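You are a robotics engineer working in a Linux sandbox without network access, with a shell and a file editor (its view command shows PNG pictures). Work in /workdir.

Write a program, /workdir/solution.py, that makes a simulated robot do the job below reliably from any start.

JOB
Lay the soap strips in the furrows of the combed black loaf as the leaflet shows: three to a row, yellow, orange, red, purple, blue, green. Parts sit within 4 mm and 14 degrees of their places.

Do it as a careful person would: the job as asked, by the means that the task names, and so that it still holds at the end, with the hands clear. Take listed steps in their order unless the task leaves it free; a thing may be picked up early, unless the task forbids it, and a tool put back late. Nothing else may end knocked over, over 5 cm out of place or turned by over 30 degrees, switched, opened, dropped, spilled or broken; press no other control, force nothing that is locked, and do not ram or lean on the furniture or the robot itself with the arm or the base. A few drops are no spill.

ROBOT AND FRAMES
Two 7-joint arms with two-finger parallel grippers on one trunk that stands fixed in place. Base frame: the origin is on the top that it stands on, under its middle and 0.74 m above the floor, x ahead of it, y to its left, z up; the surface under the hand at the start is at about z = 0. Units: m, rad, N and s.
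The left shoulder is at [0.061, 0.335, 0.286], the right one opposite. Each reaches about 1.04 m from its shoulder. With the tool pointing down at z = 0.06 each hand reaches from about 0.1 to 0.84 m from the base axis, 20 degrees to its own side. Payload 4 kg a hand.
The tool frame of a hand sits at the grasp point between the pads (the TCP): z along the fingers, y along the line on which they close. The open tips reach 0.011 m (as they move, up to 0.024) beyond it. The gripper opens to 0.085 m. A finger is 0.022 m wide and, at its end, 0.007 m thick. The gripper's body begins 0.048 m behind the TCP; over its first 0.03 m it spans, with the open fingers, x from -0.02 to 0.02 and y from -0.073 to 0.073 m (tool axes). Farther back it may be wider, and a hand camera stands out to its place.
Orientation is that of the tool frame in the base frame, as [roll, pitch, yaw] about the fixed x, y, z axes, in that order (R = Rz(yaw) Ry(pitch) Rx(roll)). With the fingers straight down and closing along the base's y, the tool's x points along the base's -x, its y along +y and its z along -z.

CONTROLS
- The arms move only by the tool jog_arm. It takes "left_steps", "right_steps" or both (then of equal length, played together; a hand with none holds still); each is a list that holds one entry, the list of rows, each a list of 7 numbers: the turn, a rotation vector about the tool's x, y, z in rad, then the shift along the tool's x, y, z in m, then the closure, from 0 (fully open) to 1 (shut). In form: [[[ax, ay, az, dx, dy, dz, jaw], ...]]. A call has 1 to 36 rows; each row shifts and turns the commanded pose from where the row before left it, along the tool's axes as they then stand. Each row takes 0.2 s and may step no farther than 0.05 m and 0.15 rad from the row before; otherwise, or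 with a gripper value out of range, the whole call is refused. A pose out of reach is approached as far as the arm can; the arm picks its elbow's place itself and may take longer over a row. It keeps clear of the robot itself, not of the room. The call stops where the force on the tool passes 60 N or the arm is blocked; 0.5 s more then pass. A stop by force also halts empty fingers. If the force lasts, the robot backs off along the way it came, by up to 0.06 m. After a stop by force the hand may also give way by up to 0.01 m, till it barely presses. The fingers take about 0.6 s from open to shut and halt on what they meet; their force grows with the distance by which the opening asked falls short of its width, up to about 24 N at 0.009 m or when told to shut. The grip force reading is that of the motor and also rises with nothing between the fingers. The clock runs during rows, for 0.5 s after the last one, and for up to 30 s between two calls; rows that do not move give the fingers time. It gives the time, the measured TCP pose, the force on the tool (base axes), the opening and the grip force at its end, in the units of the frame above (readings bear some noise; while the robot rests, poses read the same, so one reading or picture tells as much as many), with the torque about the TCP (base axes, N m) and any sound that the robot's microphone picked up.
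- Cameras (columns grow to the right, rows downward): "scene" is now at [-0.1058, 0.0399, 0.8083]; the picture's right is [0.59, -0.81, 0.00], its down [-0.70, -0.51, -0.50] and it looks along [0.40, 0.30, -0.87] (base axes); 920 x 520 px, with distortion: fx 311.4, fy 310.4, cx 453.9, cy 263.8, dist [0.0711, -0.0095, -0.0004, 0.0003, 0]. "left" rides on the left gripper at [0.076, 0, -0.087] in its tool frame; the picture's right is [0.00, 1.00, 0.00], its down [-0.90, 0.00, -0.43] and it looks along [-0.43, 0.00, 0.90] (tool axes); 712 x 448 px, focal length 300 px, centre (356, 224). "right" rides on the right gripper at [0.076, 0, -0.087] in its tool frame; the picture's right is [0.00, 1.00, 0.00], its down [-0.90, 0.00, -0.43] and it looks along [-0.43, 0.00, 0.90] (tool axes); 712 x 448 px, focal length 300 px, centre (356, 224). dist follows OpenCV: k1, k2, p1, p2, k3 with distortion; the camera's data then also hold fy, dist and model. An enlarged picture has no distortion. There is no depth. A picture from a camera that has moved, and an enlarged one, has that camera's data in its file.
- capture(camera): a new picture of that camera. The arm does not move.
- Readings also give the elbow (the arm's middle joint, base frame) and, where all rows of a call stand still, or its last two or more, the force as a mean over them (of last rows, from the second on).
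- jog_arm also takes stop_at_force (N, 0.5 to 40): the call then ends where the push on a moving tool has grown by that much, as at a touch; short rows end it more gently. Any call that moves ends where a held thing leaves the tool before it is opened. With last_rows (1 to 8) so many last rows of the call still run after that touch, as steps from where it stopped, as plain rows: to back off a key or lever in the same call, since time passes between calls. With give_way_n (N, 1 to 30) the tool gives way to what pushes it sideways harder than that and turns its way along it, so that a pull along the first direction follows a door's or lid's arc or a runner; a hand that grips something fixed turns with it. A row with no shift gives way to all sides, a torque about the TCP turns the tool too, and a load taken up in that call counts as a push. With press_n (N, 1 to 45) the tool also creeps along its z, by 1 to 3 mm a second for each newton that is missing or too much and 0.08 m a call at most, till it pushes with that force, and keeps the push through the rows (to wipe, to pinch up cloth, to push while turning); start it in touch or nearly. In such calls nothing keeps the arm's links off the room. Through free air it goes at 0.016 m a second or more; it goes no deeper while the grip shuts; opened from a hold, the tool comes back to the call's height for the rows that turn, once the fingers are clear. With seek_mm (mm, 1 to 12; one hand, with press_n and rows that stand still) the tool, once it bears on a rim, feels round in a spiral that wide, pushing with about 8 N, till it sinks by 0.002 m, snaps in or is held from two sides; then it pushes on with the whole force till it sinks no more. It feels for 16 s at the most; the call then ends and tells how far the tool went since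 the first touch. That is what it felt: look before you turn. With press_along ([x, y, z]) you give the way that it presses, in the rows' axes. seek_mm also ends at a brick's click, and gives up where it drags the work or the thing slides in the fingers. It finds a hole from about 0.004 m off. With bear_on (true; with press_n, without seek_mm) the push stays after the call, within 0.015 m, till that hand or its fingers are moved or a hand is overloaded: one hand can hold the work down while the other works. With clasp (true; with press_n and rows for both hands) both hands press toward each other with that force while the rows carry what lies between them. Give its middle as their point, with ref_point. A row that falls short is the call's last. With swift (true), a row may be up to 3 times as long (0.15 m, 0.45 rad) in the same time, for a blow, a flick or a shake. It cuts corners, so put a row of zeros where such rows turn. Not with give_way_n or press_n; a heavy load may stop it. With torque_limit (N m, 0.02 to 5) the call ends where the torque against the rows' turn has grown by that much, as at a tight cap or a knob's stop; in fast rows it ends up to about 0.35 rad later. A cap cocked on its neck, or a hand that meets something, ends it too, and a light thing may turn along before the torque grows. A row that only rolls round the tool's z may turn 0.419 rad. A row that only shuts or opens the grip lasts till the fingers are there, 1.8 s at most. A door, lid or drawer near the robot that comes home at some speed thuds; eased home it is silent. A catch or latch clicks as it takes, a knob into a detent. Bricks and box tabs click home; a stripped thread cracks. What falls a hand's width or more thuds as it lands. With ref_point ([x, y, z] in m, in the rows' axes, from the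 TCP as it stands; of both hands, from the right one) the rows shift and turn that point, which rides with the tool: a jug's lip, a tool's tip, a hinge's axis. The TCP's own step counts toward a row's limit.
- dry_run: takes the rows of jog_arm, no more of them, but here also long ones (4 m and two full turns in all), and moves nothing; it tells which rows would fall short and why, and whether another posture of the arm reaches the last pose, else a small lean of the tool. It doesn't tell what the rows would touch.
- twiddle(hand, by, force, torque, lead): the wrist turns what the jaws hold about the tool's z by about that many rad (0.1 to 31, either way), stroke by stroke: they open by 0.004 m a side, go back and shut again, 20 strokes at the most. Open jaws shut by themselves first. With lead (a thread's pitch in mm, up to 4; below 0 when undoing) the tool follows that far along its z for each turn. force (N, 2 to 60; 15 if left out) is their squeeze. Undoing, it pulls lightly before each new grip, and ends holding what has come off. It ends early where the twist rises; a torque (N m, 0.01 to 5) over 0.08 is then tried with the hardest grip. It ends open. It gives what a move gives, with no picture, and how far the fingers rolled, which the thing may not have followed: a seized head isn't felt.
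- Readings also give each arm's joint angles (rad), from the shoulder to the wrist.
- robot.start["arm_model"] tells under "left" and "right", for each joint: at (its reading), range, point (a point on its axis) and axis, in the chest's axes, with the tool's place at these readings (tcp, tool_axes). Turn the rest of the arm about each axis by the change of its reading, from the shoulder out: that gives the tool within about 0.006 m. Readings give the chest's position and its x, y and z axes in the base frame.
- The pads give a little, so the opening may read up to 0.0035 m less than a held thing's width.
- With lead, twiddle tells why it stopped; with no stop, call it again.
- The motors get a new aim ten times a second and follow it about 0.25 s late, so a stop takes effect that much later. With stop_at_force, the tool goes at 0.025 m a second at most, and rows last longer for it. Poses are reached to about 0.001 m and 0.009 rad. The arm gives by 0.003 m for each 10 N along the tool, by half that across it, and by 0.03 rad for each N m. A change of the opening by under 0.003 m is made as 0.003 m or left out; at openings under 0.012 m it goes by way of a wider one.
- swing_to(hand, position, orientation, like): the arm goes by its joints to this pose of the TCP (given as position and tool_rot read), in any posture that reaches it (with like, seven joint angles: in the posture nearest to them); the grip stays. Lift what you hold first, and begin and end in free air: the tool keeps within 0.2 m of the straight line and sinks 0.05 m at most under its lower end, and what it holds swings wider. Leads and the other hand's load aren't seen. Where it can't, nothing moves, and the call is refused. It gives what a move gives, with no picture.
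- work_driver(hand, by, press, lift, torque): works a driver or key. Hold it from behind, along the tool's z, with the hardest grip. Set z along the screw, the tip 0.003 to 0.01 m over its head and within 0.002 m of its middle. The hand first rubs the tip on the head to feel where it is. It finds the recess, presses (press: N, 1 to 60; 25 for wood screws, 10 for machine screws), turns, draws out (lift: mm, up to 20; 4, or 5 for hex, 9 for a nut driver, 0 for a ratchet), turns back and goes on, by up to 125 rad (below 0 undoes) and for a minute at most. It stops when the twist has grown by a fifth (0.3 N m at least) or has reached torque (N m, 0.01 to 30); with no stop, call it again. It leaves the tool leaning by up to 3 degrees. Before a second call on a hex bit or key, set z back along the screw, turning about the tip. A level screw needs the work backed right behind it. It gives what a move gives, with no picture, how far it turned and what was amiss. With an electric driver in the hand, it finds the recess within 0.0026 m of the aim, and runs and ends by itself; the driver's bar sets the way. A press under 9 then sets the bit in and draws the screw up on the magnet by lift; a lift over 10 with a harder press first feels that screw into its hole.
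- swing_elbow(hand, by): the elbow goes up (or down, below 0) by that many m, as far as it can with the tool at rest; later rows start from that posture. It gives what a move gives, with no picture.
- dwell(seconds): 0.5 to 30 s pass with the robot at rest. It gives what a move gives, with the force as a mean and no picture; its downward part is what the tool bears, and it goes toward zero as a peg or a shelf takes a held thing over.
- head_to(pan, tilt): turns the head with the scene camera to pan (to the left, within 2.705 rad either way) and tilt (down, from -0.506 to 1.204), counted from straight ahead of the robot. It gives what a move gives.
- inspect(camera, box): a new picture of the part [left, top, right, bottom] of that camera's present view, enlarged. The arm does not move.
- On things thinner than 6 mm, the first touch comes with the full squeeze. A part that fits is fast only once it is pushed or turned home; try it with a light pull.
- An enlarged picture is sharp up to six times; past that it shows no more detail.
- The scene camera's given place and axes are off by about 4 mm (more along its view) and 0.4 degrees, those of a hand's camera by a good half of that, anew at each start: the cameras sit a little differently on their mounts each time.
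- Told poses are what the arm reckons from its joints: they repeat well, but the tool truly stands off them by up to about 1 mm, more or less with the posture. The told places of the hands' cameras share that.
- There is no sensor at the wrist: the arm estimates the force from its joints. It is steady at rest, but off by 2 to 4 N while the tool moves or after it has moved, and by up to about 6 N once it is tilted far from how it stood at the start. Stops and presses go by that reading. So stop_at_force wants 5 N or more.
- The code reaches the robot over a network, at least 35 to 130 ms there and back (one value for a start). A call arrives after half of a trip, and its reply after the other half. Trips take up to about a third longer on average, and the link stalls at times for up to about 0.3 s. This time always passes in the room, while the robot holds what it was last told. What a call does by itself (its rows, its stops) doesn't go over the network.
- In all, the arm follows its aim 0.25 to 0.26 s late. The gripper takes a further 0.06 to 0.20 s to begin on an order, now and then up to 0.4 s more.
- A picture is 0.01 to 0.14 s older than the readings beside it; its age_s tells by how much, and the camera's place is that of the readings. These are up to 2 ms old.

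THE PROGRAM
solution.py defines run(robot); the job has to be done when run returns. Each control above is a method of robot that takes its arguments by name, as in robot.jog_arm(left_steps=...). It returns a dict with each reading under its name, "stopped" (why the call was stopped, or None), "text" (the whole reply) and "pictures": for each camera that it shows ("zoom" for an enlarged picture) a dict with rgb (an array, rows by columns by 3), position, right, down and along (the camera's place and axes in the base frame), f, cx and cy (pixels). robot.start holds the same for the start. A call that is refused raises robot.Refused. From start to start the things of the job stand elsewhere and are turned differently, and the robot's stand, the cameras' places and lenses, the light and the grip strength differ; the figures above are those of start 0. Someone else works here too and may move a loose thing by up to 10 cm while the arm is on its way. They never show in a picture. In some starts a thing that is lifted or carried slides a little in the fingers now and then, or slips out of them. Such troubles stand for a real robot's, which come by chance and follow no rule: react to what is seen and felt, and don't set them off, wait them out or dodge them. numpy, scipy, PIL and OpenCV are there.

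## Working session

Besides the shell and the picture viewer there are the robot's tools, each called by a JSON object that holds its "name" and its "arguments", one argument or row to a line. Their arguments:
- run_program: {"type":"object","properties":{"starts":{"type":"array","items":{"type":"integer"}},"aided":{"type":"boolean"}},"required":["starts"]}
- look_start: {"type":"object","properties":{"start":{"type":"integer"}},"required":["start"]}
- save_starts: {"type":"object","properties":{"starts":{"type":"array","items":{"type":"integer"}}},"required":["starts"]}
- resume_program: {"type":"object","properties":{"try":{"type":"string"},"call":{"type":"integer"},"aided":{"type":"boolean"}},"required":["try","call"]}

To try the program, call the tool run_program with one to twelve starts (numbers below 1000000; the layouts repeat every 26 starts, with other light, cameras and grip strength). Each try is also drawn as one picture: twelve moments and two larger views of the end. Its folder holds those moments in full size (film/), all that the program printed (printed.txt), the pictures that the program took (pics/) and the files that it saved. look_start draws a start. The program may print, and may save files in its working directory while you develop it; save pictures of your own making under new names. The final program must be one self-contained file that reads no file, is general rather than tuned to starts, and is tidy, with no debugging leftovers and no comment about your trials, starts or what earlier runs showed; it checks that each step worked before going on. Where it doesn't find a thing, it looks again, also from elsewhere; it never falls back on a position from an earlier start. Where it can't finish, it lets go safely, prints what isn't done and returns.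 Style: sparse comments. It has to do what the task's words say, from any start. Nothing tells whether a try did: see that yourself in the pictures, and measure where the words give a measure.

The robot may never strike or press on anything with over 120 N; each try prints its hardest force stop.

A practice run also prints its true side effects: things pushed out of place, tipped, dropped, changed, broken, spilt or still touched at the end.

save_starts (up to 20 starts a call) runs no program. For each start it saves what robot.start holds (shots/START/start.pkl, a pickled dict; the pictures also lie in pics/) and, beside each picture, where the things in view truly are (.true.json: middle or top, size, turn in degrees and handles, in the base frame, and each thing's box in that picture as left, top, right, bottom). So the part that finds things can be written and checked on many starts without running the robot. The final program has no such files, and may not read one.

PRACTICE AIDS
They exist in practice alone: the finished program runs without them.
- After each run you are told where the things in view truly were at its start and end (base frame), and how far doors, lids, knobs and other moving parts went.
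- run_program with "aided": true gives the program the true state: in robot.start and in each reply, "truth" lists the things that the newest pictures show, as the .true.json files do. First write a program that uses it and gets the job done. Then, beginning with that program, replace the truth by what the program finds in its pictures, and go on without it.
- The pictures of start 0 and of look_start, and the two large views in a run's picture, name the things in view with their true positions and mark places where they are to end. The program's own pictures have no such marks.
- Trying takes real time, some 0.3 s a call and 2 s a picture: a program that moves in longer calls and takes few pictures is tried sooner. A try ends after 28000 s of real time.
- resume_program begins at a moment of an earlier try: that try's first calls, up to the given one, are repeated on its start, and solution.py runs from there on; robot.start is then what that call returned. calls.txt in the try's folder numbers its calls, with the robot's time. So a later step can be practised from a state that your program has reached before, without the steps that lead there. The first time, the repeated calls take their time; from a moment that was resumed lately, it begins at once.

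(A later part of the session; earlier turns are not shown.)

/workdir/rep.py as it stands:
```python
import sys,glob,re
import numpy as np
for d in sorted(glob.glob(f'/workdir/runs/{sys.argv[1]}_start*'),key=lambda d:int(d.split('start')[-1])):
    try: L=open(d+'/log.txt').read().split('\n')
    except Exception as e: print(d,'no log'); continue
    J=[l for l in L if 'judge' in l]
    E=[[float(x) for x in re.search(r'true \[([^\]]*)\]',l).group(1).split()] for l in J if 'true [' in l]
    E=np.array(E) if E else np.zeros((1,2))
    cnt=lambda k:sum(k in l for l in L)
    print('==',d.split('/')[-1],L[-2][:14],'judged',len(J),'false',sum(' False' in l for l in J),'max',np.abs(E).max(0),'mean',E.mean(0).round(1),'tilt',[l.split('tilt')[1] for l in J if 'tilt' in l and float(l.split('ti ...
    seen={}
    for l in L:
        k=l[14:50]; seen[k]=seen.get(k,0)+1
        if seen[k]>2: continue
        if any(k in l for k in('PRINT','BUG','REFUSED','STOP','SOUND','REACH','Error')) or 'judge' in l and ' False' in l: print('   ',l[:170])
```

{"name": "run_program", "arguments": {
  "starts": [17,18,19,20,21,22,23,24,25,34,37,39],
  "aided": true
}}

```text
start 17: the program ran to its end; ended at 1301 s after 820 calls; force stops 0; side effects: none; picture: runs/030_start17/film.png
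truly, at the start (base frame, m): yellow soap strip middle [0.218, 0.046, 0.007], turned 16.0 degrees; yellow soap strip middle [0.274, 0.368, 0.007], turned -179.0 degrees; yellow soap strip middle [0.157, 0.227, 0.007], turned 69.0 degrees; orange soap strip middle [0.257, 0.23, 0.007], turned -3.0 degrees; orange soap strip middle [0.139, 0.04, 0.007], turned 83.0 degrees; orange soap strip middle [0.243, -0.199, 0.007], turned -91.0 degrees; red soap strip middle [0.552, -0.229, 0.007], turned -84.0 degrees; red soap strip middle [0.118, 0.115, 0.007], turned -177.0 degrees; red soap strip middle [0.105, -0.11, 0.007], turned 72.0 degrees; purple soap strip middle [0.388, 0.312, 0.007], turned 171.0 degrees; purple soap strip middle [0.391, 0.387, 0.007], turned 153.0 degrees; purple soap strip middle [0.259, -0.022, 0.007], turned 9.0 degrees; blue soap strip middle [0.251, 0.161, 0.007], turned 22.0 degrees; blue soap strip middle [0.255, -0.099, 0.007], turned 14.0 degrees; blue soap strip middle [0.423, -0.213, 0.007], turned -44.0 degrees; green soap strip middle [0.175, -0.212, 0.007], turned -124.0 degrees
truly, at the end (base frame, m): yellow soap strip middle [0.426, -0.017, 0.099], turned 90.0 degrees; yellow soap strip middle [0.426, 0.18, 0.099], turned 90.0 degrees; yellow soap strip middle [0.426, 0.082, 0.099], turned 90.0 degrees; orange soap strip middle [0.411, 0.083, 0.099], turned -90.0 degrees; orange soap strip middle [0.411, -0.016, 0.099], turned 90.0 degrees; orange soap strip middle [0.411, 0.178, 0.099], turned -90.0 degrees; red soap strip middle [0.396, 0.081, 0.099], turned 90.0 degrees; red soap strip middle [0.396, 0.18, 0.099], turned 90.0 degrees; red soap strip middle [0.396, -0.016, 0.099], turned 90.0 degrees; purple soap strip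 middle [0.413, 0.261, 0.007], turned 171.0 degrees; purple soap strip middle [0.382, 0.081, 0.099], turned 90.0 degrees; purple soap strip middle [0.382, -0.016, 0.099], turned -90.0 degrees; blue soap strip middle [0.366, 0.18, 0.099], turned 90.0 degrees; blue soap strip middle [0.367, 0.081, 0.099], turned 90.0 degrees; blue soap strip middle [0.367, -0.017, 0.099], turned -90.0 degrees; green soap strip middle [0.351, 0.178, 0.099], turned -90.0 degrees
not done: CAP

start 18: the program ran to its end; ended at 1300 s after 944 calls; force stops 0; side effects: rb blue0 on the floor; picture: runs/030_start18/film.png
truly, at the start (base frame, m): yellow soap strip middle [0.258, 0.121, 0.007], turned -32.0 degrees; yellow soap strip middle [0.428, 0.395, 0.007], turned 1.0 degrees; orange soap strip middle [0.255, 0.34, 0.007], turned -8.0 degrees; orange soap strip middle [0.16, -0.064, 0.007], turned -2.0 degrees; orange soap strip middle [0.519, -0.111, 0.007], turned -95.0 degrees; red soap strip middle [0.325, -0.038, 0.007], turned -13.0 degrees; red soap strip middle [0.257, 0.232, 0.007], turned 175.0 degrees; red soap strip middle [0.153, -0.19, 0.007], turned -177.0 degrees; purple soap strip middle [0.258, 0.45, 0.007], turned 21.0 degrees; purple soap strip middle [0.492, 0.478, 0.007], turned -140.0 degrees; purple soap strip middle [0.146, 0.024, 0.007], turned 75.0 degrees; blue soap strip middle [0.105, 0.194, 0.007], turned -79.0 degrees; blue soap strip middle [0.375, -0.147, 0.007], turned -161.0 degrees; blue soap strip middle [0.367, -0.104, 0.007], turned 0.0 degrees; green soap strip middle [0.177, -0.113, 0.007], turned -168.0 degrees; green soap strip middle [0.272, 0.4, 0.007], turned -5.0 degrees
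truly, at the end (base frame, m): yellow soap strip middle [0.426, 0.083, 0.099], turned 90.0 degrees; yellow soap strip middle [0.426, 0.181, 0.099], turned -90.0 degrees; yellow soap strip middle [0.426, 0.279, 0.099], turned -90.0 degrees; orange soap strip middle [0.411, 0.278, 0.099], turned -91.0 degrees; orange soap strip middle [0.411, 0.084, 0.099], turned 90.0 degrees; orange soap strip middle [0.411, 0.181, 0.099], turned -90.0 degrees; red soap strip middle [0.396, 0.181, 0.099], turned 90.0 degrees; red soap strip middle [0.397, 0.278, 0.099], turned -90.0 degrees; red soap strip middle [0.396, 0.082, 0.099], turned -90.0 degrees; purple soap strip middle [0.382, 0.279, 0.099], turned 90.0 degrees; purple soap strip middle [0.382, 0.181, 0.099], turned -90.0 degrees; purple soap strip middle [0.382, 0.083, 0.099], turned 90.0 degrees; blue soap strip middle [-0.202, 0.226, -0.734], turned -146.0 degrees; blue soap strip middle [0.367, 0.083, 0.099], turned 90.0 degrees; blue soap strip middle [0.326, 0.082, 0.007], turned 90.0 degrees; green soap strip middle [0.352, 0.082, 0.099], turned -90.0 degrees
not done: CAP

start 19: the program ran to its end; ended at 1302 s after 810 calls; force stops 0; side effects: none; picture: runs/030_start19/film.png
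truly, at the start (base frame, m): yellow soap strip middle [0.12, 0.026, 0.007], turned 157.0 degrees; yellow soap strip middle [0.177, 0.376, 0.007], turned 3.0 degrees; yellow soap strip middle [0.267, 0.336, 0.007], turned 177.0 degrees; orange soap strip middle [0.273, 0.248, 0.007], turned 108.0 degrees; orange soap strip middle [0.245, 0.025, 0.007], turned -4.0 degrees; orange soap strip middle [0.484, -0.162, 0.007], turned 19.0 degrees; red soap strip middle [0.151, -0.072, 0.007], turned 168.0 degrees; red soap strip middle [0.23, 0.15, 0.007], turned -4.0 degrees; red soap strip middle [0.305, -0.129, 0.007], turned -4.0 degrees; purple soap strip middle [0.37, 0.39, 0.007], turned -176.0 degrees; purple soap strip middle [0.378, 0.312, 0.007], turned 13.0 degrees; purple soap strip middle [0.144, 0.153, 0.007], turned 108.0 degrees; blue soap strip middle [0.487, 0.304, 0.007], turned -94.0 degrees; blue soap strip middle [0.448, -0.239, 0.007], turned 6.0 degrees; blue soap strip middle [0.326, -0.218, 0.007], turned -165.0 degrees; green soap strip middle [0.17, -0.159, 0.007], turned -76.0 degrees
truly, at the end (base frame, m): yellow soap strip middle [0.426, -0.018, 0.099], turned 90.0 degrees; yellow soap strip middle [0.426, 0.179, 0.099], turned 90.0 degrees; yellow soap strip middle [0.426, 0.082, 0.099], turned 90.0 degrees; orange soap strip middle [0.411, 0.081, 0.099], turned 90.0 degrees; orange soap strip middle [0.411, -0.017, 0.099], turned -90.0 degrees; orange soap strip middle [0.411, 0.179, 0.099], turned 90.0 degrees; red soap strip middle [0.396, 0.178, 0.099], turned 90.0 degrees; red soap strip middle [0.397, -0.016, 0.099], turned -90.0 degrees; red soap strip middle [0.397, 0.081, 0.099], turned -90.0 degrees; purple soap strip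 middle [0.382, 0.08, 0.099], turned 90.0 degrees; purple soap strip middle [0.382, 0.179, 0.099], turned 90.0 degrees; purple soap strip middle [0.381, -0.017, 0.099], turned 90.0 degrees; blue soap strip middle [0.367, 0.18, 0.099], turned -90.0 degrees; blue soap strip middle [0.367, 0.081, 0.099], turned -90.0 degrees; blue soap strip middle [0.367, -0.017, 0.099], turned -90.0 degrees; green soap strip middle [0.31, -0.013, 0.006], turned -89.0 degrees
not done: CAP

start 20: the program ran to its end; ended at 827 s after 618 calls; force stops 0; side effects: none; picture: runs/030_start20/film.png
truly, at the start (base frame, m): yellow soap strip middle [0.163, 0.342, 0.007], turned -87.0 degrees; yellow soap strip middle [0.246, 0.388, 0.007], turned 177.0 degrees; yellow soap strip middle [0.451, 0.3, 0.007], turned 1.0 degrees; orange soap strip middle [0.136, 0.244, 0.007], turned -31.0 degrees; orange soap strip middle [0.481, -0.205, 0.007], turned -65.0 degrees; orange soap strip middle [0.384, -0.151, 0.007], turned 0.0 degrees; red soap strip middle [0.198, -0.143, 0.007], turned 24.0 degrees; red soap strip middle [0.241, 0.055, 0.007], turned 27.0 degrees; red soap strip middle [0.268, -0.275, 0.007], turned -90.0 degrees; purple soap strip middle [0.236, 0.343, 0.007], turned -18.0 degrees; purple soap strip middle [0.478, 0.351, 0.007], turned -6.0 degrees; purple soap strip middle [0.265, -0.059, 0.007], turned 9.0 degrees; blue soap strip middle [0.251, 0.116, 0.007], turned 2.0 degrees; blue soap strip middle [0.084, -0.129, 0.007], turned -170.0 degrees; blue soap strip middle [0.413, -0.217, 0.007], turned -104.0 degrees; green soap strip middle [0.094, 0.022, 0.007], turned 71.0 degrees
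truly, at the end (base frame, m): yellow soap strip middle [0.426, 0.179, 0.099], turned -90.0 degrees; yellow soap strip middle [0.426, 0.082, 0.099], turned 90.0 degrees; yellow soap strip middle [0.427, -0.016, 0.099], turned 90.0 degrees; orange soap strip middle [0.411, 0.082, 0.099], turned -90.0 degrees; orange soap strip middle [0.412, -0.017, 0.099], turned -90.0 degrees; orange soap strip middle [0.411, 0.181, 0.099], turned 90.0 degrees; red soap strip middle [0.397, -0.017, 0.099], turned 90.0 degrees; red soap strip middle [0.397, 0.08, 0.099], turned 90.0 degrees; red soap strip middle [0.396, 0.179, 0.099], turned -90.0 degrees; purple soap strip middle [0.381, 0.181, 0.099], turned 90.0 degrees; purple soap strip middle [0.381, -0.018, 0.099], turned -90.0 degrees; purple soap strip middle [0.382, 0.082, 0.099], turned 90.0 degrees; blue soap strip middle [0.367, -0.016, 0.099], turned -90.0 degrees; blue soap strip middle [0.367, 0.179, 0.099], turned -90.0 degrees; blue soap strip middle [0.367, 0.08, 0.099], turned -89.0 degrees; green soap strip middle [0.351, 0.18, 0.099], turned 90.0 degrees

start 21: the program ran to its end; ended at 981 s after 703 calls; force stops 0; side effects: none; picture: runs/030_start21/film.png
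truly, at the start (base frame, m): yellow soap strip middle [0.231, 0.454, 0.007], turned -5.0 degrees; yellow soap strip middle [0.061, 0.677, 0.007], turned 32.0 degrees; yellow soap strip middle [0.457, 0.724, 0.007], turned -6.0 degrees; orange soap strip middle [0.228, 0.633, 0.007], turned 13.0 degrees; orange soap strip middle [0.233, 0.332, 0.007], turned 4.0 degrees; orange soap strip middle [0.382, 0.233, 0.007], turned -178.0 degrees; red soap strip middle [0.489, 0.185, 0.007], turned 142.0 degrees; red soap strip middle [0.149, 0.538, 0.007], turned -173.0 degrees; red soap strip middle [0.221, 0.368, 0.007], turned 0.0 degrees; purple soap strip middle [0.48, 0.535, 0.007], turned 92.0 degrees; purple soap strip middle [0.287, 0.747, 0.007], turned -47.0 degrees; purple soap strip middle [0.119, 0.477, 0.007], turned 33.0 degrees; blue soap strip middle [0.262, 0.592, 0.007], turned 2.0 degrees; blue soap strip middle [0.198, 0.28, 0.007], turned -2.0 degrees; blue soap strip middle [0.291, 0.194, 0.007], turned -97.0 degrees; green soap strip middle [0.195, 0.115, 0.007], turned -136.0 degrees
truly, at the end (base frame, m): yellow soap strip middle [0.425, 0.579, 0.099], turned -90.0 degrees; yellow soap strip middle [0.426, 0.383, 0.099], turned -90.0 degrees; yellow soap strip middle [0.425, 0.48, 0.099], turned -90.0 degrees; orange soap strip middle [0.411, 0.383, 0.099], turned -90.0 degrees; orange soap strip middle [0.411, 0.579, 0.099], turned 90.0 degrees; orange soap strip middle [0.411, 0.482, 0.099], turned -90.0 degrees; red soap strip middle [0.397, 0.383, 0.099], turned -90.0 degrees; red soap strip middle [0.396, 0.579, 0.099], turned 90.0 degrees; red soap strip middle [0.396, 0.481, 0.099], turned 90.0 degrees; purple soap strip middle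 [0.381, 0.578, 0.099], turned 90.0 degrees; purple soap strip middle [0.382, 0.383, 0.099], turned -90.0 degrees; purple soap strip middle [0.382, 0.481, 0.099], turned -90.0 degrees; blue soap strip middle [0.367, 0.384, 0.099], turned -90.0 degrees; blue soap strip middle [0.366, 0.579, 0.099], turned 90.0 degrees; blue soap strip middle [0.366, 0.48, 0.099], turned -90.0 degrees; green soap strip middle [0.352, 0.481, 0.099], turned -90.0 degrees

start 22: the program ran to its end; ended at 1049 s after 711 calls; force stops 0; side effects: none; picture: runs/030_start22/film.png
truly, at the start (base frame, m): yellow soap strip middle [0.215, 0.258, 0.007], turned 174.0 degrees; yellow soap strip middle [0.129, 0.565, 0.007], turned -19.0 degrees; yellow soap strip middle [0.416, 0.496, 0.007], turned -6.0 degrees; orange soap strip middle [0.24, 0.429, 0.007], turned -14.0 degrees; orange soap strip middle [0.26, 0.133, 0.007], turned -18.0 degrees; orange soap strip middle [0.135, 0.057, 0.007], turned 177.0 degrees; red soap strip middle [0.268, 0.051, 0.007], turned -17.0 degrees; red soap strip middle [0.089, 0.215, 0.007], turned 74.0 degrees; purple soap strip middle [0.291, 0.547, 0.007], turned 27.0 degrees; purple soap strip middle [0.437, 0.576, 0.007], turned -1.0 degrees; purple soap strip middle [0.213, 0.222, 0.007], turned 1.0 degrees; blue soap strip middle [0.189, 0.322, 0.007], turned 149.0 degrees; blue soap strip middle [0.222, -0.083, 0.007], turned -6.0 degrees; blue soap strip middle [0.38, 0.034, 0.007], turned 159.0 degrees; green soap strip middle [0.224, -0.037, 0.007], turned 1.0 degrees; green soap strip middle [0.233, 0.487, 0.007], turned 13.0 degrees
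truly, at the end (base frame, m): yellow soap strip middle [0.426, 0.282, 0.099], turned -90.0 degrees; yellow soap strip middle [0.426, 0.185, 0.099], turned -90.0 degrees; yellow soap strip middle [0.426, 0.381, 0.099], turned 90.0 degrees; orange soap strip middle [0.411, 0.183, 0.099], turned -90.0 degrees; orange soap strip middle [0.412, 0.378, 0.099], turned 90.0 degrees; orange soap strip middle [0.411, 0.282, 0.099], turned -90.0 degrees; red soap strip middle [0.397, 0.183, 0.099], turned -90.0 degrees; red soap strip middle [0.396, 0.281, 0.099], turned -90.0 degrees; red soap strip middle [0.396, 0.377, 0.099], turned -90.0 degrees; purple soap strip middle [0.381, 0.182, 0.099], turned -90.0 degrees; purple soap strip middle [0.382, 0.281, 0.099], turned -90.0 degrees; purple soap strip middle [0.381, 0.377, 0.099], turned -90.0 degrees; blue soap strip middle [0.367, 0.377, 0.099], turned 90.0 degrees; blue soap strip middle [0.367, 0.183, 0.099], turned 90.0 degrees; blue soap strip middle [0.366, 0.281, 0.099], turned -90.0 degrees; green soap strip middle [0.352, 0.183, 0.099], turned 91.0 degrees

start 23: the program ran to its end; ended at 1033 s after 728 calls; force stops 0; side effects: none; picture: runs/030_start23/film.png
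truly, at the start (base frame, m): yellow soap strip middle [0.262, 0.453, 0.007], turned -180.0 degrees; yellow soap strip middle [0.092, 0.521, 0.007], turned -98.0 degrees; yellow soap strip middle [0.302, 0.756, 0.007], turned 44.0 degrees; orange soap strip middle [0.257, 0.638, 0.007], turned 5.0 degrees; orange soap strip middle [0.167, 0.328, 0.007], turned 0.0 degrees; orange soap strip middle [0.269, 0.256, 0.007], turned 76.0 degrees; red soap strip middle [0.467, 0.25, 0.007], turned -166.0 degrees; red soap strip middle [0.268, 0.554, 0.007], turned -19.0 degrees; red soap strip middle [0.235, 0.381, 0.007], turned 16.0 degrees; purple soap strip middle [0.537, 0.767, 0.007], turned 171.0 degrees; purple soap strip middle [0.489, 0.667, 0.007], turned -102.0 degrees; purple soap strip middle [0.148, 0.266, 0.007], turned 179.0 degrees; blue soap strip middle [0.123, 0.723, 0.007], turned -125.0 degrees; blue soap strip middle [0.145, 0.418, 0.007], turned -77.0 degrees; blue soap strip middle [0.465, 0.192, 0.007], turned 3.0 degrees; green soap strip middle [0.359, 0.227, 0.007], turned -136.0 degrees
truly, at the end (base frame, m): yellow soap strip middle [0.427, 0.58, 0.099], turned -90.0 degrees; yellow soap strip middle [0.426, 0.48, 0.099], turned 90.0 degrees; yellow soap strip middle [0.426, 0.383, 0.099], turned -90.0 degrees; orange soap strip middle [0.411, 0.383, 0.099], turned -90.0 degrees; orange soap strip middle [0.411, 0.578, 0.099], turned 90.0 degrees; orange soap strip middle [0.411, 0.48, 0.099], turned 90.0 degrees; red soap strip middle [0.397, 0.481, 0.099], turned -90.0 degrees; red soap strip middle [0.397, 0.383, 0.099], turned -90.0 degrees; red soap strip middle [0.397, 0.578, 0.099], turned 90.0 degrees; purple soap strip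 middle [0.381, 0.58, 0.099], turned 90.0 degrees; purple soap strip middle [0.382, 0.383, 0.099], turned -90.0 degrees; purple soap strip middle [0.382, 0.482, 0.099], turned -90.0 degrees; blue soap strip middle [0.367, 0.48, 0.099], turned 90.0 degrees; blue soap strip middle [0.367, 0.579, 0.099], turned -90.0 degrees; blue soap strip middle [0.367, 0.383, 0.099], turned 90.0 degrees; green soap strip middle [0.352, 0.479, 0.099], turned -90.0 degrees
not done: purple strip 3 lies askew in its furrow

start 24: the program ran to its end; ended at 1068 s after 802 calls; force stops 0; side effects: none; picture: runs/030_start24/film.png
truly, at the start (base frame, m): yellow soap strip middle [0.236, 0.152, 0.007], turned -156.0 degrees; yellow soap strip middle [0.21, 0.567, 0.007], turned 159.0 degrees; yellow soap strip middle [0.377, 0.493, 0.007], turned -2.0 degrees; orange soap strip middle [0.18, 0.309, 0.007], turned 178.0 degrees; orange soap strip middle [0.083, 0.121, 0.007], turned -111.0 degrees; orange soap strip middle [0.374, 0.044, 0.007], turned 11.0 degrees; red soap strip middle [0.218, 0.035, 0.007], turned 1.0 degrees; red soap strip middle [0.256, 0.351, 0.007], turned -11.0 degrees; red soap strip middle [0.153, -0.094, 0.007], turned -146.0 degrees; purple soap strip middle [0.306, 0.564, 0.007], turned -98.0 degrees; purple soap strip middle [0.394, 0.584, 0.007], turned 171.0 degrees; purple soap strip middle [0.208, 0.242, 0.007], turned 11.0 degrees; blue soap strip middle [0.244, 0.394, 0.007], turned 4.0 degrees; blue soap strip middle [0.235, 0.079, 0.007], turned 9.0 degrees; blue soap strip middle [0.489, 0.027, 0.007], turned 12.0 degrees; green soap strip middle [0.184, -0.018, 0.007], turned -8.0 degrees
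truly, at the end (base frame, m): yellow soap strip middle [0.426, 0.282, 0.099], turned -90.0 degrees; yellow soap strip middle [0.426, 0.183, 0.099], turned 90.0 degrees; yellow soap strip middle [0.425, 0.38, 0.099], turned -90.0 degrees; orange soap strip middle [0.411, 0.378, 0.099], turned -90.0 degrees; orange soap strip middle [0.411, 0.184, 0.099], turned -90.0 degrees; orange soap strip middle [0.411, 0.282, 0.099], turned 90.0 degrees; red soap strip middle [0.396, 0.281, 0.099], turned 90.0 degrees; red soap strip middle [0.397, 0.379, 0.099], turned 90.0 degrees; red soap strip middle [0.396, 0.184, 0.099], turned -90.0 degrees; purple soap strip middle [0.381, 0.183, 0.099], turned -90.0 degrees; purple soap strip middle [0.382, 0.281, 0.099], turned 90.0 degrees; purple soap strip middle [0.381, 0.381, 0.099], turned 90.0 degrees; blue soap strip middle [0.366, 0.38, 0.099], turned 90.0 degrees; blue soap strip middle [0.366, 0.183, 0.099], turned 90.0 degrees; blue soap strip middle [0.367, 0.282, 0.099], turned 91.0 degrees; green soap strip middle [0.352, 0.184, 0.099], turned 90.0 degrees

start 25: the program ran to its end; ended at 1304 s after 769 calls; force stops 0; side effects: none; picture: runs/030_start25/film.png
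truly, at the start (base frame, m): yellow soap strip middle [0.246, 0.112, 0.007], turned -6.0 degrees; yellow soap strip middle [0.245, 0.424, 0.007], turned 155.0 degrees; yellow soap strip middle [0.423, 0.378, 0.007], turned -2.0 degrees; orange soap strip middle [0.247, 0.289, 0.007], turned 6.0 degrees; orange soap strip middle [0.283, -0.001, 0.007], turned -127.0 degrees; orange soap strip middle [0.403, -0.144, 0.007], turned 19.0 degrees; red soap strip middle [0.448, -0.089, 0.007], turned 8.0 degrees; red soap strip middle [0.129, 0.179, 0.007], turned 111.0 degrees; red soap strip middle [0.137, 0.034, 0.007], turned 23.0 degrees; purple soap strip middle [0.373, 0.411, 0.007], turned -1.0 degrees; purple soap strip middle [0.412, 0.447, 0.007], turned -5.0 degrees; purple soap strip middle [0.253, 0.072, 0.007], turned -1.0 degrees; blue soap strip middle [0.251, 0.209, 0.007], turned -21.0 degrees; blue soap strip middle [0.204, -0.067, 0.007], turned -108.0 degrees; blue soap strip middle [0.417, -0.191, 0.007], turned -176.0 degrees; green soap strip middle [0.104, -0.073, 0.007], turned -119.0 degrees
truly, at the end (base frame, m): yellow soap strip middle [0.427, 0.033, 0.099], turned 90.0 degrees; yellow soap strip middle [0.426, 0.131, 0.099], turned 90.0 degrees; yellow soap strip middle [0.346, 0.319, 0.007], turned 0.0 degrees; orange soap strip middle [0.412, 0.13, 0.099], turned 90.0 degrees; orange soap strip middle [0.412, 0.23, 0.099], turned -90.0 degrees; orange soap strip middle [0.412, 0.034, 0.099], turned 90.0 degrees; red soap strip middle [0.397, 0.227, 0.099], turned -90.0 degrees; red soap strip middle [0.397, 0.031, 0.099], turned 90.0 degrees; red soap strip middle [0.396, 0.13, 0.099], turned 90.0 degrees; purple soap strip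 middle [0.382, 0.129, 0.099], turned -90.0 degrees; purple soap strip middle [0.382, 0.228, 0.099], turned -91.0 degrees; purple soap strip middle [0.382, 0.032, 0.099], turned -90.0 degrees; blue soap strip middle [0.367, 0.131, 0.099], turned -91.0 degrees; blue soap strip middle [0.367, 0.032, 0.099], turned -90.0 degrees; blue soap strip middle [0.367, 0.23, 0.099], turned -90.0 degrees; green soap strip middle [0.352, 0.129, 0.099], turned -91.0 degrees
not done: CAP

start 34: the program ran to its end; ended at 757 s after 557 calls; force stops 0; side effects: none; picture: runs/030_start34/film.png
truly, at the start (base frame, m): yellow soap strip middle [0.088, -0.159, 0.007], turned 77.0 degrees; yellow soap strip middle [0.304, 0.32, 0.007], turned -18.0 degrees; yellow soap strip middle [0.361, 0.379, 0.007], turned -13.0 degrees; orange soap strip middle [0.15, 0.019, 0.007], turned 69.0 degrees; orange soap strip middle [0.22, -0.078, 0.007], turned -3.0 degrees; orange soap strip middle [0.48, -0.148, 0.007], turned -79.0 degrees; red soap strip middle [0.149, -0.265, 0.007], turned -166.0 degrees; red soap strip middle [0.24, 0.142, 0.007], turned 1.0 degrees; red soap strip middle [0.26, 0.014, 0.007], turned -11.0 degrees; purple soap strip middle [0.092, 0.165, 0.007], turned 129.0 degrees; purple soap strip middle [0.177, 0.388, 0.007], turned 13.0 degrees; purple soap strip middle [0.239, 0.075, 0.007], turned 13.0 degrees; blue soap strip middle [0.222, 0.209, 0.007], turned 12.0 degrees; blue soap strip middle [0.209, -0.139, 0.007], turned 19.0 degrees; blue soap strip middle [0.391, -0.254, 0.007], turned 1.0 degrees; green soap strip middle [0.409, -0.167, 0.007], turned -70.0 degrees
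truly, at the end (base frame, m): yellow soap strip middle [0.426, -0.016, 0.099], turned 90.0 degrees; yellow soap strip middle [0.426, 0.18, 0.099], turned -90.0 degrees; yellow soap strip middle [0.426, 0.08, 0.099], turned -90.0 degrees; orange soap strip middle [0.411, -0.016, 0.099], turned 90.0 degrees; orange soap strip middle [0.411, 0.082, 0.099], turned -90.0 degrees; orange soap strip middle [0.411, 0.18, 0.099], turned -90.0 degrees; red soap strip middle [0.396, 0.179, 0.099], turned -90.0 degrees; red soap strip middle [0.396, 0.082, 0.099], turned -90.0 degrees; red soap strip middle [0.396, -0.016, 0.099], turned -90.0 degrees; purple soap strip middle [0.381, -0.015, 0.099], turned 90.0 degrees; purple soap strip middle [0.382, 0.18, 0.099], turned 90.0 degrees; purple soap strip middle [0.381, 0.082, 0.099], turned -90.0 degrees; blue soap strip middle [0.367, -0.016, 0.099], turned -90.0 degrees; blue soap strip middle [0.367, 0.179, 0.099], turned 90.0 degrees; blue soap strip middle [0.367, 0.082, 0.099], turned 90.0 degrees; green soap strip middle [0.352, -0.017, 0.099], turned -90.0 degrees

start 37: the program ran to its end; ended at 877 s after 608 calls; force stops 0; side effects: none; picture: runs/030_start37/film.png
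truly, at the start (base frame, m): yellow soap strip middle [0.092, -0.016, 0.007], turned 79.0 degrees; yellow soap strip middle [0.214, 0.264, 0.007], turned 0.0 degrees; yellow soap strip middle [0.365, 0.306, 0.007], turned -11.0 degrees; orange soap strip middle [0.126, 0.213, 0.007], turned -111.0 degrees; orange soap strip middle [0.261, -0.143, 0.007], turned -1.0 degrees; orange soap strip middle [0.485, -0.099, 0.007], turned -83.0 degrees; red soap strip middle [0.148, -0.062, 0.007], turned -101.0 degrees; red soap strip middle [0.231, 0.156, 0.007], turned -4.0 degrees; red soap strip middle [0.387, -0.163, 0.007], turned -7.0 degrees; purple soap strip middle [0.168, 0.339, 0.007], turned -157.0 degrees; purple soap strip middle [0.3, 0.375, 0.007], turned 15.0 degrees; purple soap strip middle [0.262, 0.057, 0.007], turned -21.0 degrees; blue soap strip middle [0.239, 0.215, 0.007], turned 15.0 degrees; blue soap strip middle [0.264, -0.063, 0.007], turned 37.0 degrees; blue soap strip middle [0.594, -0.176, 0.007], turned 10.0 degrees; green soap strip middle [0.254, -0.224, 0.007], turned 24.0 degrees
truly, at the end (base frame, m): yellow soap strip middle [0.426, -0.018, 0.099], turned 90.0 degrees; yellow soap strip middle [0.426, 0.177, 0.099], turned 90.0 degrees; yellow soap strip middle [0.426, 0.08, 0.099], turned -90.0 degrees; orange soap strip middle [0.411, 0.081, 0.099], turned -90.0 degrees; orange soap strip middle [0.412, -0.017, 0.099], turned 90.0 degrees; orange soap strip middle [0.411, 0.177, 0.099], turned 90.0 degrees; red soap strip middle [0.396, -0.016, 0.099], turned -90.0 degrees; red soap strip middle [0.397, 0.082, 0.099], turned -90.0 degrees; red soap strip middle [0.397, 0.18, 0.099], turned 90.0 degrees; purple soap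 strip middle [0.381, 0.081, 0.099], turned -90.0 degrees; purple soap strip middle [0.381, 0.179, 0.099], turned 90.0 degrees; purple soap strip middle [0.382, -0.015, 0.099], turned -90.0 degrees; blue soap strip middle [0.367, -0.016, 0.099], turned -90.0 degrees; blue soap strip middle [0.366, 0.081, 0.099], turned -90.0 degrees; blue soap strip middle [0.367, 0.179, 0.099], turned 90.0 degrees; green soap strip middle [0.352, -0.018, 0.099], turned 90.0 degrees

start 39: the program ran to its end; ended at 1149 s after 895 calls; force stops 0; side effects: none; picture: runs/030_start39/film.png
truly, at the start (base frame, m): yellow soap strip middle [0.241, 0.257, 0.007], turned 15.0 degrees; yellow soap strip middle [0.34, 0.591, 0.007], turned 3.0 degrees; yellow soap strip middle [0.348, 0.519, 0.007], turned -168.0 degrees; orange soap strip middle [0.256, 0.507, 0.007], turned -67.0 degrees; orange soap strip middle [0.353, -0.052, 0.007], turned 8.0 degrees; orange soap strip middle [0.484, 0.066, 0.007], turned -9.0 degrees; red soap strip middle [0.249, 0.194, 0.007], turned 2.0 degrees; red soap strip middle [0.196, 0.127, 0.007], turned -16.0 degrees; purple soap strip middle [0.459, 0.574, 0.007], turned 18.0 degrees; purple soap strip middle [0.087, 0.176, 0.007], turned 180.0 degrees; blue soap strip middle [0.251, 0.401, 0.007], turned 14.0 degrees; blue soap strip middle [0.12, -0.035, 0.007], turned -124.0 degrees; blue soap strip middle [0.491, 0.012, 0.007], turned -8.0 degrees; green soap strip middle [0.34, 0.043, 0.007], turned 157.0 degrees; green soap strip middle [0.157, 0.266, 0.007], turned 103.0 degrees; green soap strip middle [0.236, 0.355, 0.007], turned -7.0 degrees
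truly, at the end (base frame, m): yellow soap strip middle [0.426, 0.185, 0.099], turned 90.0 degrees; yellow soap strip middle [0.426, 0.282, 0.099], turned -90.0 degrees; yellow soap strip middle [0.426, 0.378, 0.099], turned 90.0 degrees; orange soap strip middle [0.412, 0.182, 0.099], turned -90.0 degrees; orange soap strip middle [0.412, 0.38, 0.099], turned 90.0 degrees; orange soap strip middle [0.411, 0.282, 0.099], turned 90.0 degrees; red soap strip middle [0.396, 0.281, 0.099], turned 90.0 degrees; red soap strip middle [0.396, 0.379, 0.099], turned -90.0 degrees; red soap strip middle [0.396, 0.183, 0.099], turned 90.0 degrees; purple soap strip middle [0.381, 0.282, 0.099], turned -90.0 degrees; purple soap strip middle [0.381, 0.184, 0.099], turned -90.0 degrees; purple soap strip middle [0.382, 0.379, 0.099], turned -90.0 degrees; blue soap strip middle [0.367, 0.379, 0.099], turned 90.0 degrees; blue soap strip middle [0.367, 0.282, 0.099], turned 90.0 degrees; blue soap strip middle [0.366, 0.183, 0.099], turned 90.0 degrees; green soap strip middle [0.352, 0.281, 0.099], turned -90.0 degrees
not done: orange strip 1 lies askew in its furrow
```

```bash
cd /workdir; python rep.py 030 | cut -c1-230
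```

```text
== 030_start17 [ 821 1301.4]  judged 17 false 0 max [2.6 1.4] mean [-0.2  0. ] tilt [] {'pick': 75, 'set_down': 2, 'drag': 60, 'look_at': 59, 'tidy_loaf': 1, 'calibrate': 3, 'refind': 5, 'forget': 9, 'rake': 58}
    [ 283  380.6] PRINT a purple strip lies out of reach
    [ 289  391.9] PRINT a purple strip lies out of reach
    [ 343  493.1] PRINT the mould was not where it had been
    [ 524  809.0]   -> REFUSED
    [ 664  998.6] PRINT the mould was not where it had been
    [ 821 1301.4] PRINT not done: CAP
== 030_start18 [ 945 1300.2]  judged 16 false 0 max [1.  1.1] mean [ 0.3 -0.1] tilt [] {'pick': 29, 'set_down': 12, 'tidy_loaf': 10, 'calibrate': 1, 'forget': 1}
    [ 392  527.0]    STOP stopped in row 3 (left hand): the held thing left the tool; the commanded pose is now the measured one
    [ 392  527.0] PRINT left arm stopped in row 3 (left hand): the held thing left the tool; the commanded pose is now the measured one
    [ 467  639.7]    STOP stopped in row 13 (right hand): the held thing left the tool; the commanded pose is now the measured one
    [ 467  639.7]    SOUND heard: thud
    [ 467  639.7] PRINT right arm stopped in row 13 (right hand): the held thing left the tool; the commanded pose is now the measured one
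    [ 945 1300.2] PRINT not done: CAP
== 030_start19 [ 811 1301.7]  judged 17 false 0 max [37.   5.9] mean [-1.4  0.2] tilt [] {'pick': 59, 'set_down': 8, 'drag': 34, 'look_at': 2, 'tidy_loaf': 2, 'calibrate': 2, 'forget': 32}
    [  37   54.8]    STOP stopped in row 4 (left hand): the held thing left the tool; the commanded pose is now the measured one
    [  37   54.8] PRINT left arm stopped in row 4 (left hand): the held thing left the tool; the commanded pose is now the measured one
    [ 322  377.1]    STOP stopped in row 5 (right hand): the held thing left the tool; the commanded pose is now the measured one
    [ 322  377.1] PRINT right arm stopped in row 5 (right hand): the held thing left the tool; the commanded pose is now the measured one
    [ 490  581.0]    STOP stopped in row 11 (left hand): the held thing left the tool; the commanded pose is now the measured one
    [ 490  581.0]    SOUND heard: thud
    [ 490  581.0] PRINT left arm stopped in row 11 (left hand): the held thing left the tool; the commanded pose is now the measured one
    [ 811 1301.7] PRINT not done: CAP
== 030_start20 [ 618  827.1]  judged 20 false 2 max [1.3 2. ] mean [0.1 0.1] tilt [] {'pick': 29, 'set_down': 7, 'shove': 1, 'turn_over': 1, 'retrieve': 1, 'tidy_loaf': 2, 'calibrate': 2, 'forget': 1}
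    [  96  140.8]    STOP stopped in row 7 (right hand): the held thing left the tool; the commanded pose is now the measured one
    [  96  140.8] PRINT right arm stopped in row 7 (right hand): the held thing left the tool; the commanded pose is now the measured one
    [ 206  305.9]   judge (1, 0) False true [-0.6  0.3] z 0.099 yaw -89.0 tilt 0
    [ 217  316.7]   judge (1, 0) False true [-0.9 -0.7] z 0.099 yaw -89.0 tilt 0
    [ 323  467.9]    STOP stopped in row 3 (left hand): the held thing left the tool; the commanded pose is now the measured one
    [ 323  467.9] PRINT left arm stopped in row 3 (left hand): the held thing left the tool; the commanded pose is now the measured one
    [ 357  505.7]    STOP stopped in row 4 (left hand): the held thing left the tool; the commanded pose is now the measured one
    [ 357  505.7] PRINT left arm stopped in row 4 (left hand): the held thing left the tool; the commanded pose is now the measured one
    [ 459  628.5]    STOP stopped in row 5 (right hand): the held thing left the tool; the commanded pose is now the measured one
    [ 459  628.5] PRINT right arm stopped in row 5 (right hand): the held thing left the tool; the commanded pose is now the measured one
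== 030_start21 [ 703  980.5]  judged 18 false 0 max [1.  1.3] mean [-0.2  0.1] tilt [] {'pick': 37, 'set_down': 19, 'drag': 2, 'look_at': 1, 'tidy_loaf': 1, 'calibrate': 1, 'forget': 1}
== 030_start22 [ 711 1049.0]  judged 18 false 0 max [1.3 1.5] mean [-0.1 -0.4] tilt [] {'pick': 36, 'set_down': 14, 'drag': 7, 'look_at': 3, 'turn_over': 1, 'tidy_loaf': 1, 'calibrate': 1, 'forget': 1}
== 030_start23 [ 728 1033.2]  judged 23 false 6 max [3.1 1.5] mean [-1.1  0.3] tilt [' 54', ' 54', ' 53', ' 53', ' 54', ' 54'] {'pick': 33, 'set_down': 15, 'drag': 4, 'look_at': 2, 'shove': 5, 'retrieve': 5, 'tidy_loaf': 2, 'calib
    [ 462  710.8]   judge (3, 2) False true [-2.7  0.2] z 0.099 yaw 90.0 tilt 54
    [ 473  721.2]   judge (3, 2) False true [-3.1  0.5] z 0.099 yaw 90.0 tilt 54
    [ 490  742.5]   judge (3, 2) False true [-3.1  0.5] z 0.099 yaw 90.0 tilt 53
    [ 524  784.6]   judge (3, 2) False true [-3.1  1.5] z 0.099 yaw 90.0 tilt 54
    [ 541  805.9]   judge (3, 2) False true [-2.1  1.5] z 0.099 yaw 90.0 tilt 54
    [ 728 1033.2] PRINT not done: purple strip 3 lies askew in its furrow
== 030_start24 [ 802 1068.0]  judged 18 false 0 max [1.6 0.9] mean [0.7 0.1] tilt [] {'pick': 42, 'set_down': 23, 'drag': 7, 'look_at': 1, 'tidy_loaf': 1, 'calibrate': 1, 'forget': 5}
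== 030_start25 [ 770 1303.7]  judged 17 false 0 max [1.5 1.8] mean [ 0.7 -0.2] tilt [] {'pick': 60, 'set_down': 8, 'drag': 36, 'look_at': 36, 'tidy_loaf': 1, 'calibrate': 2, 'forget': 5, 'rake': 34}
    [  51   75.5] PRINT the fingers found no yellow strip between them
    [  92  137.6] PRINT a yellow strip lies out of reach
    [  98  153.7] PRINT a yellow strip lies out of reach
    [ 770 1303.7] PRINT not done: CAP
== 030_start34 [ 557  756.6]  judged 18 false 0 max [1.7 2.1] mean [0. 1.] tilt [] {'pick': 32, 'set_down': 7, 'drag': 7, 'look_at': 3, 'tidy_loaf': 1, 'calibrate': 2, 'forget': 2, 'rake': 5}
    [ 423  582.1] PRINT the fingers found no blue strip between them
    [ 513  702.6]    STOP stopped in row 5 (left hand): the held thing left the tool; the commanded pose is now the measured one
    [ 513  702.6] PRINT left arm stopped in row 5 (left hand): the held thing left the tool; the commanded pose is now the measured one
== 030_start37 [ 608  877.0]  judged 18 false 0 max [2.  1.9] mean [ 1.2 -0.3] tilt [] {'pick': 30, 'set_down': 11, 'drag': 3, 'look_at': 1, 'turn_over': 1, 'tidy_loaf': 1, 'calibrate': 2, 'forget': 1}
== 030_start39 [ 895 1148.8]  judged 23 false 6 max [1.3 2.7] mean [ 0.1 -0.8] tilt [] {'pick': 46, 'set_down': 23, 'look_at': 2, 'shove': 5, 'retrieve': 5, 'tidy_loaf': 2, 'calibrate': 1, 'forget': 2}
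    [  67  101.7] PRINT the fingers found no yellow strip between them
    [ 179  251.6]    STOP stopped in row 5 (left hand): the held thing left the tool; the commanded pose is now the measured one
    [ 179  251.6]    SOUND heard: thud
    [ 179  251.6] PRINT left arm stopped in row 5 (left hand): the held thing left the tool; the commanded pose is now the measured one
    [ 201  272.6]   judge (1, 0) False true [ 0.1 -2.4] z 0.099 yaw -90.0 tilt 0
    [ 212  282.0]   judge (1, 0) False true [-0.2 -2.7] z 0.099 yaw -90.0 tilt 0
    [ 229  301.7]   judge (1, 0) False true [-0.2 -2.7] z 0.099 yaw -90.0 tilt 0
    [ 895 1148.8] PRINT not done: orange strip 1 lies askew in its furrow
```

```bash
cd /workdir && ls && wc -l src/*.py
```

```text
a.txt
b.txt
build.py
col.py
ed.py
geo.py
kin.py
lay.py
lg.sh
loafz.pkl
meas.py
mkseat.py
mont.py
mould.pkl
mv.py
o.npy
ov.py
pic.py
pics
post.pkl
r29.py
rep.py
roll.pkl
rp.py
runs
seat025.pkl
shots
solution.py
src
src_bak_028
start0
t.png
t.py
t2.py
t3.py
t4.py
t5.py
tm.pkl
tm.py
tp.py
tp_a.txt
tp_b.txt
truth.py
tv.py
tz.py
tz2.py
v
   224 src/a_base.py
   347 src/b_vision.py
   190 src/c_arm.py
   929 src/d_job.py
   109 src/dev.py
    47 src/x_hand.py
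    49 src/x_mend.py
    42 src/x_probe.py
    65 src/x_roll.py
     1 src/x_short.py
    76 src/x_turn.py
  2079 total
```

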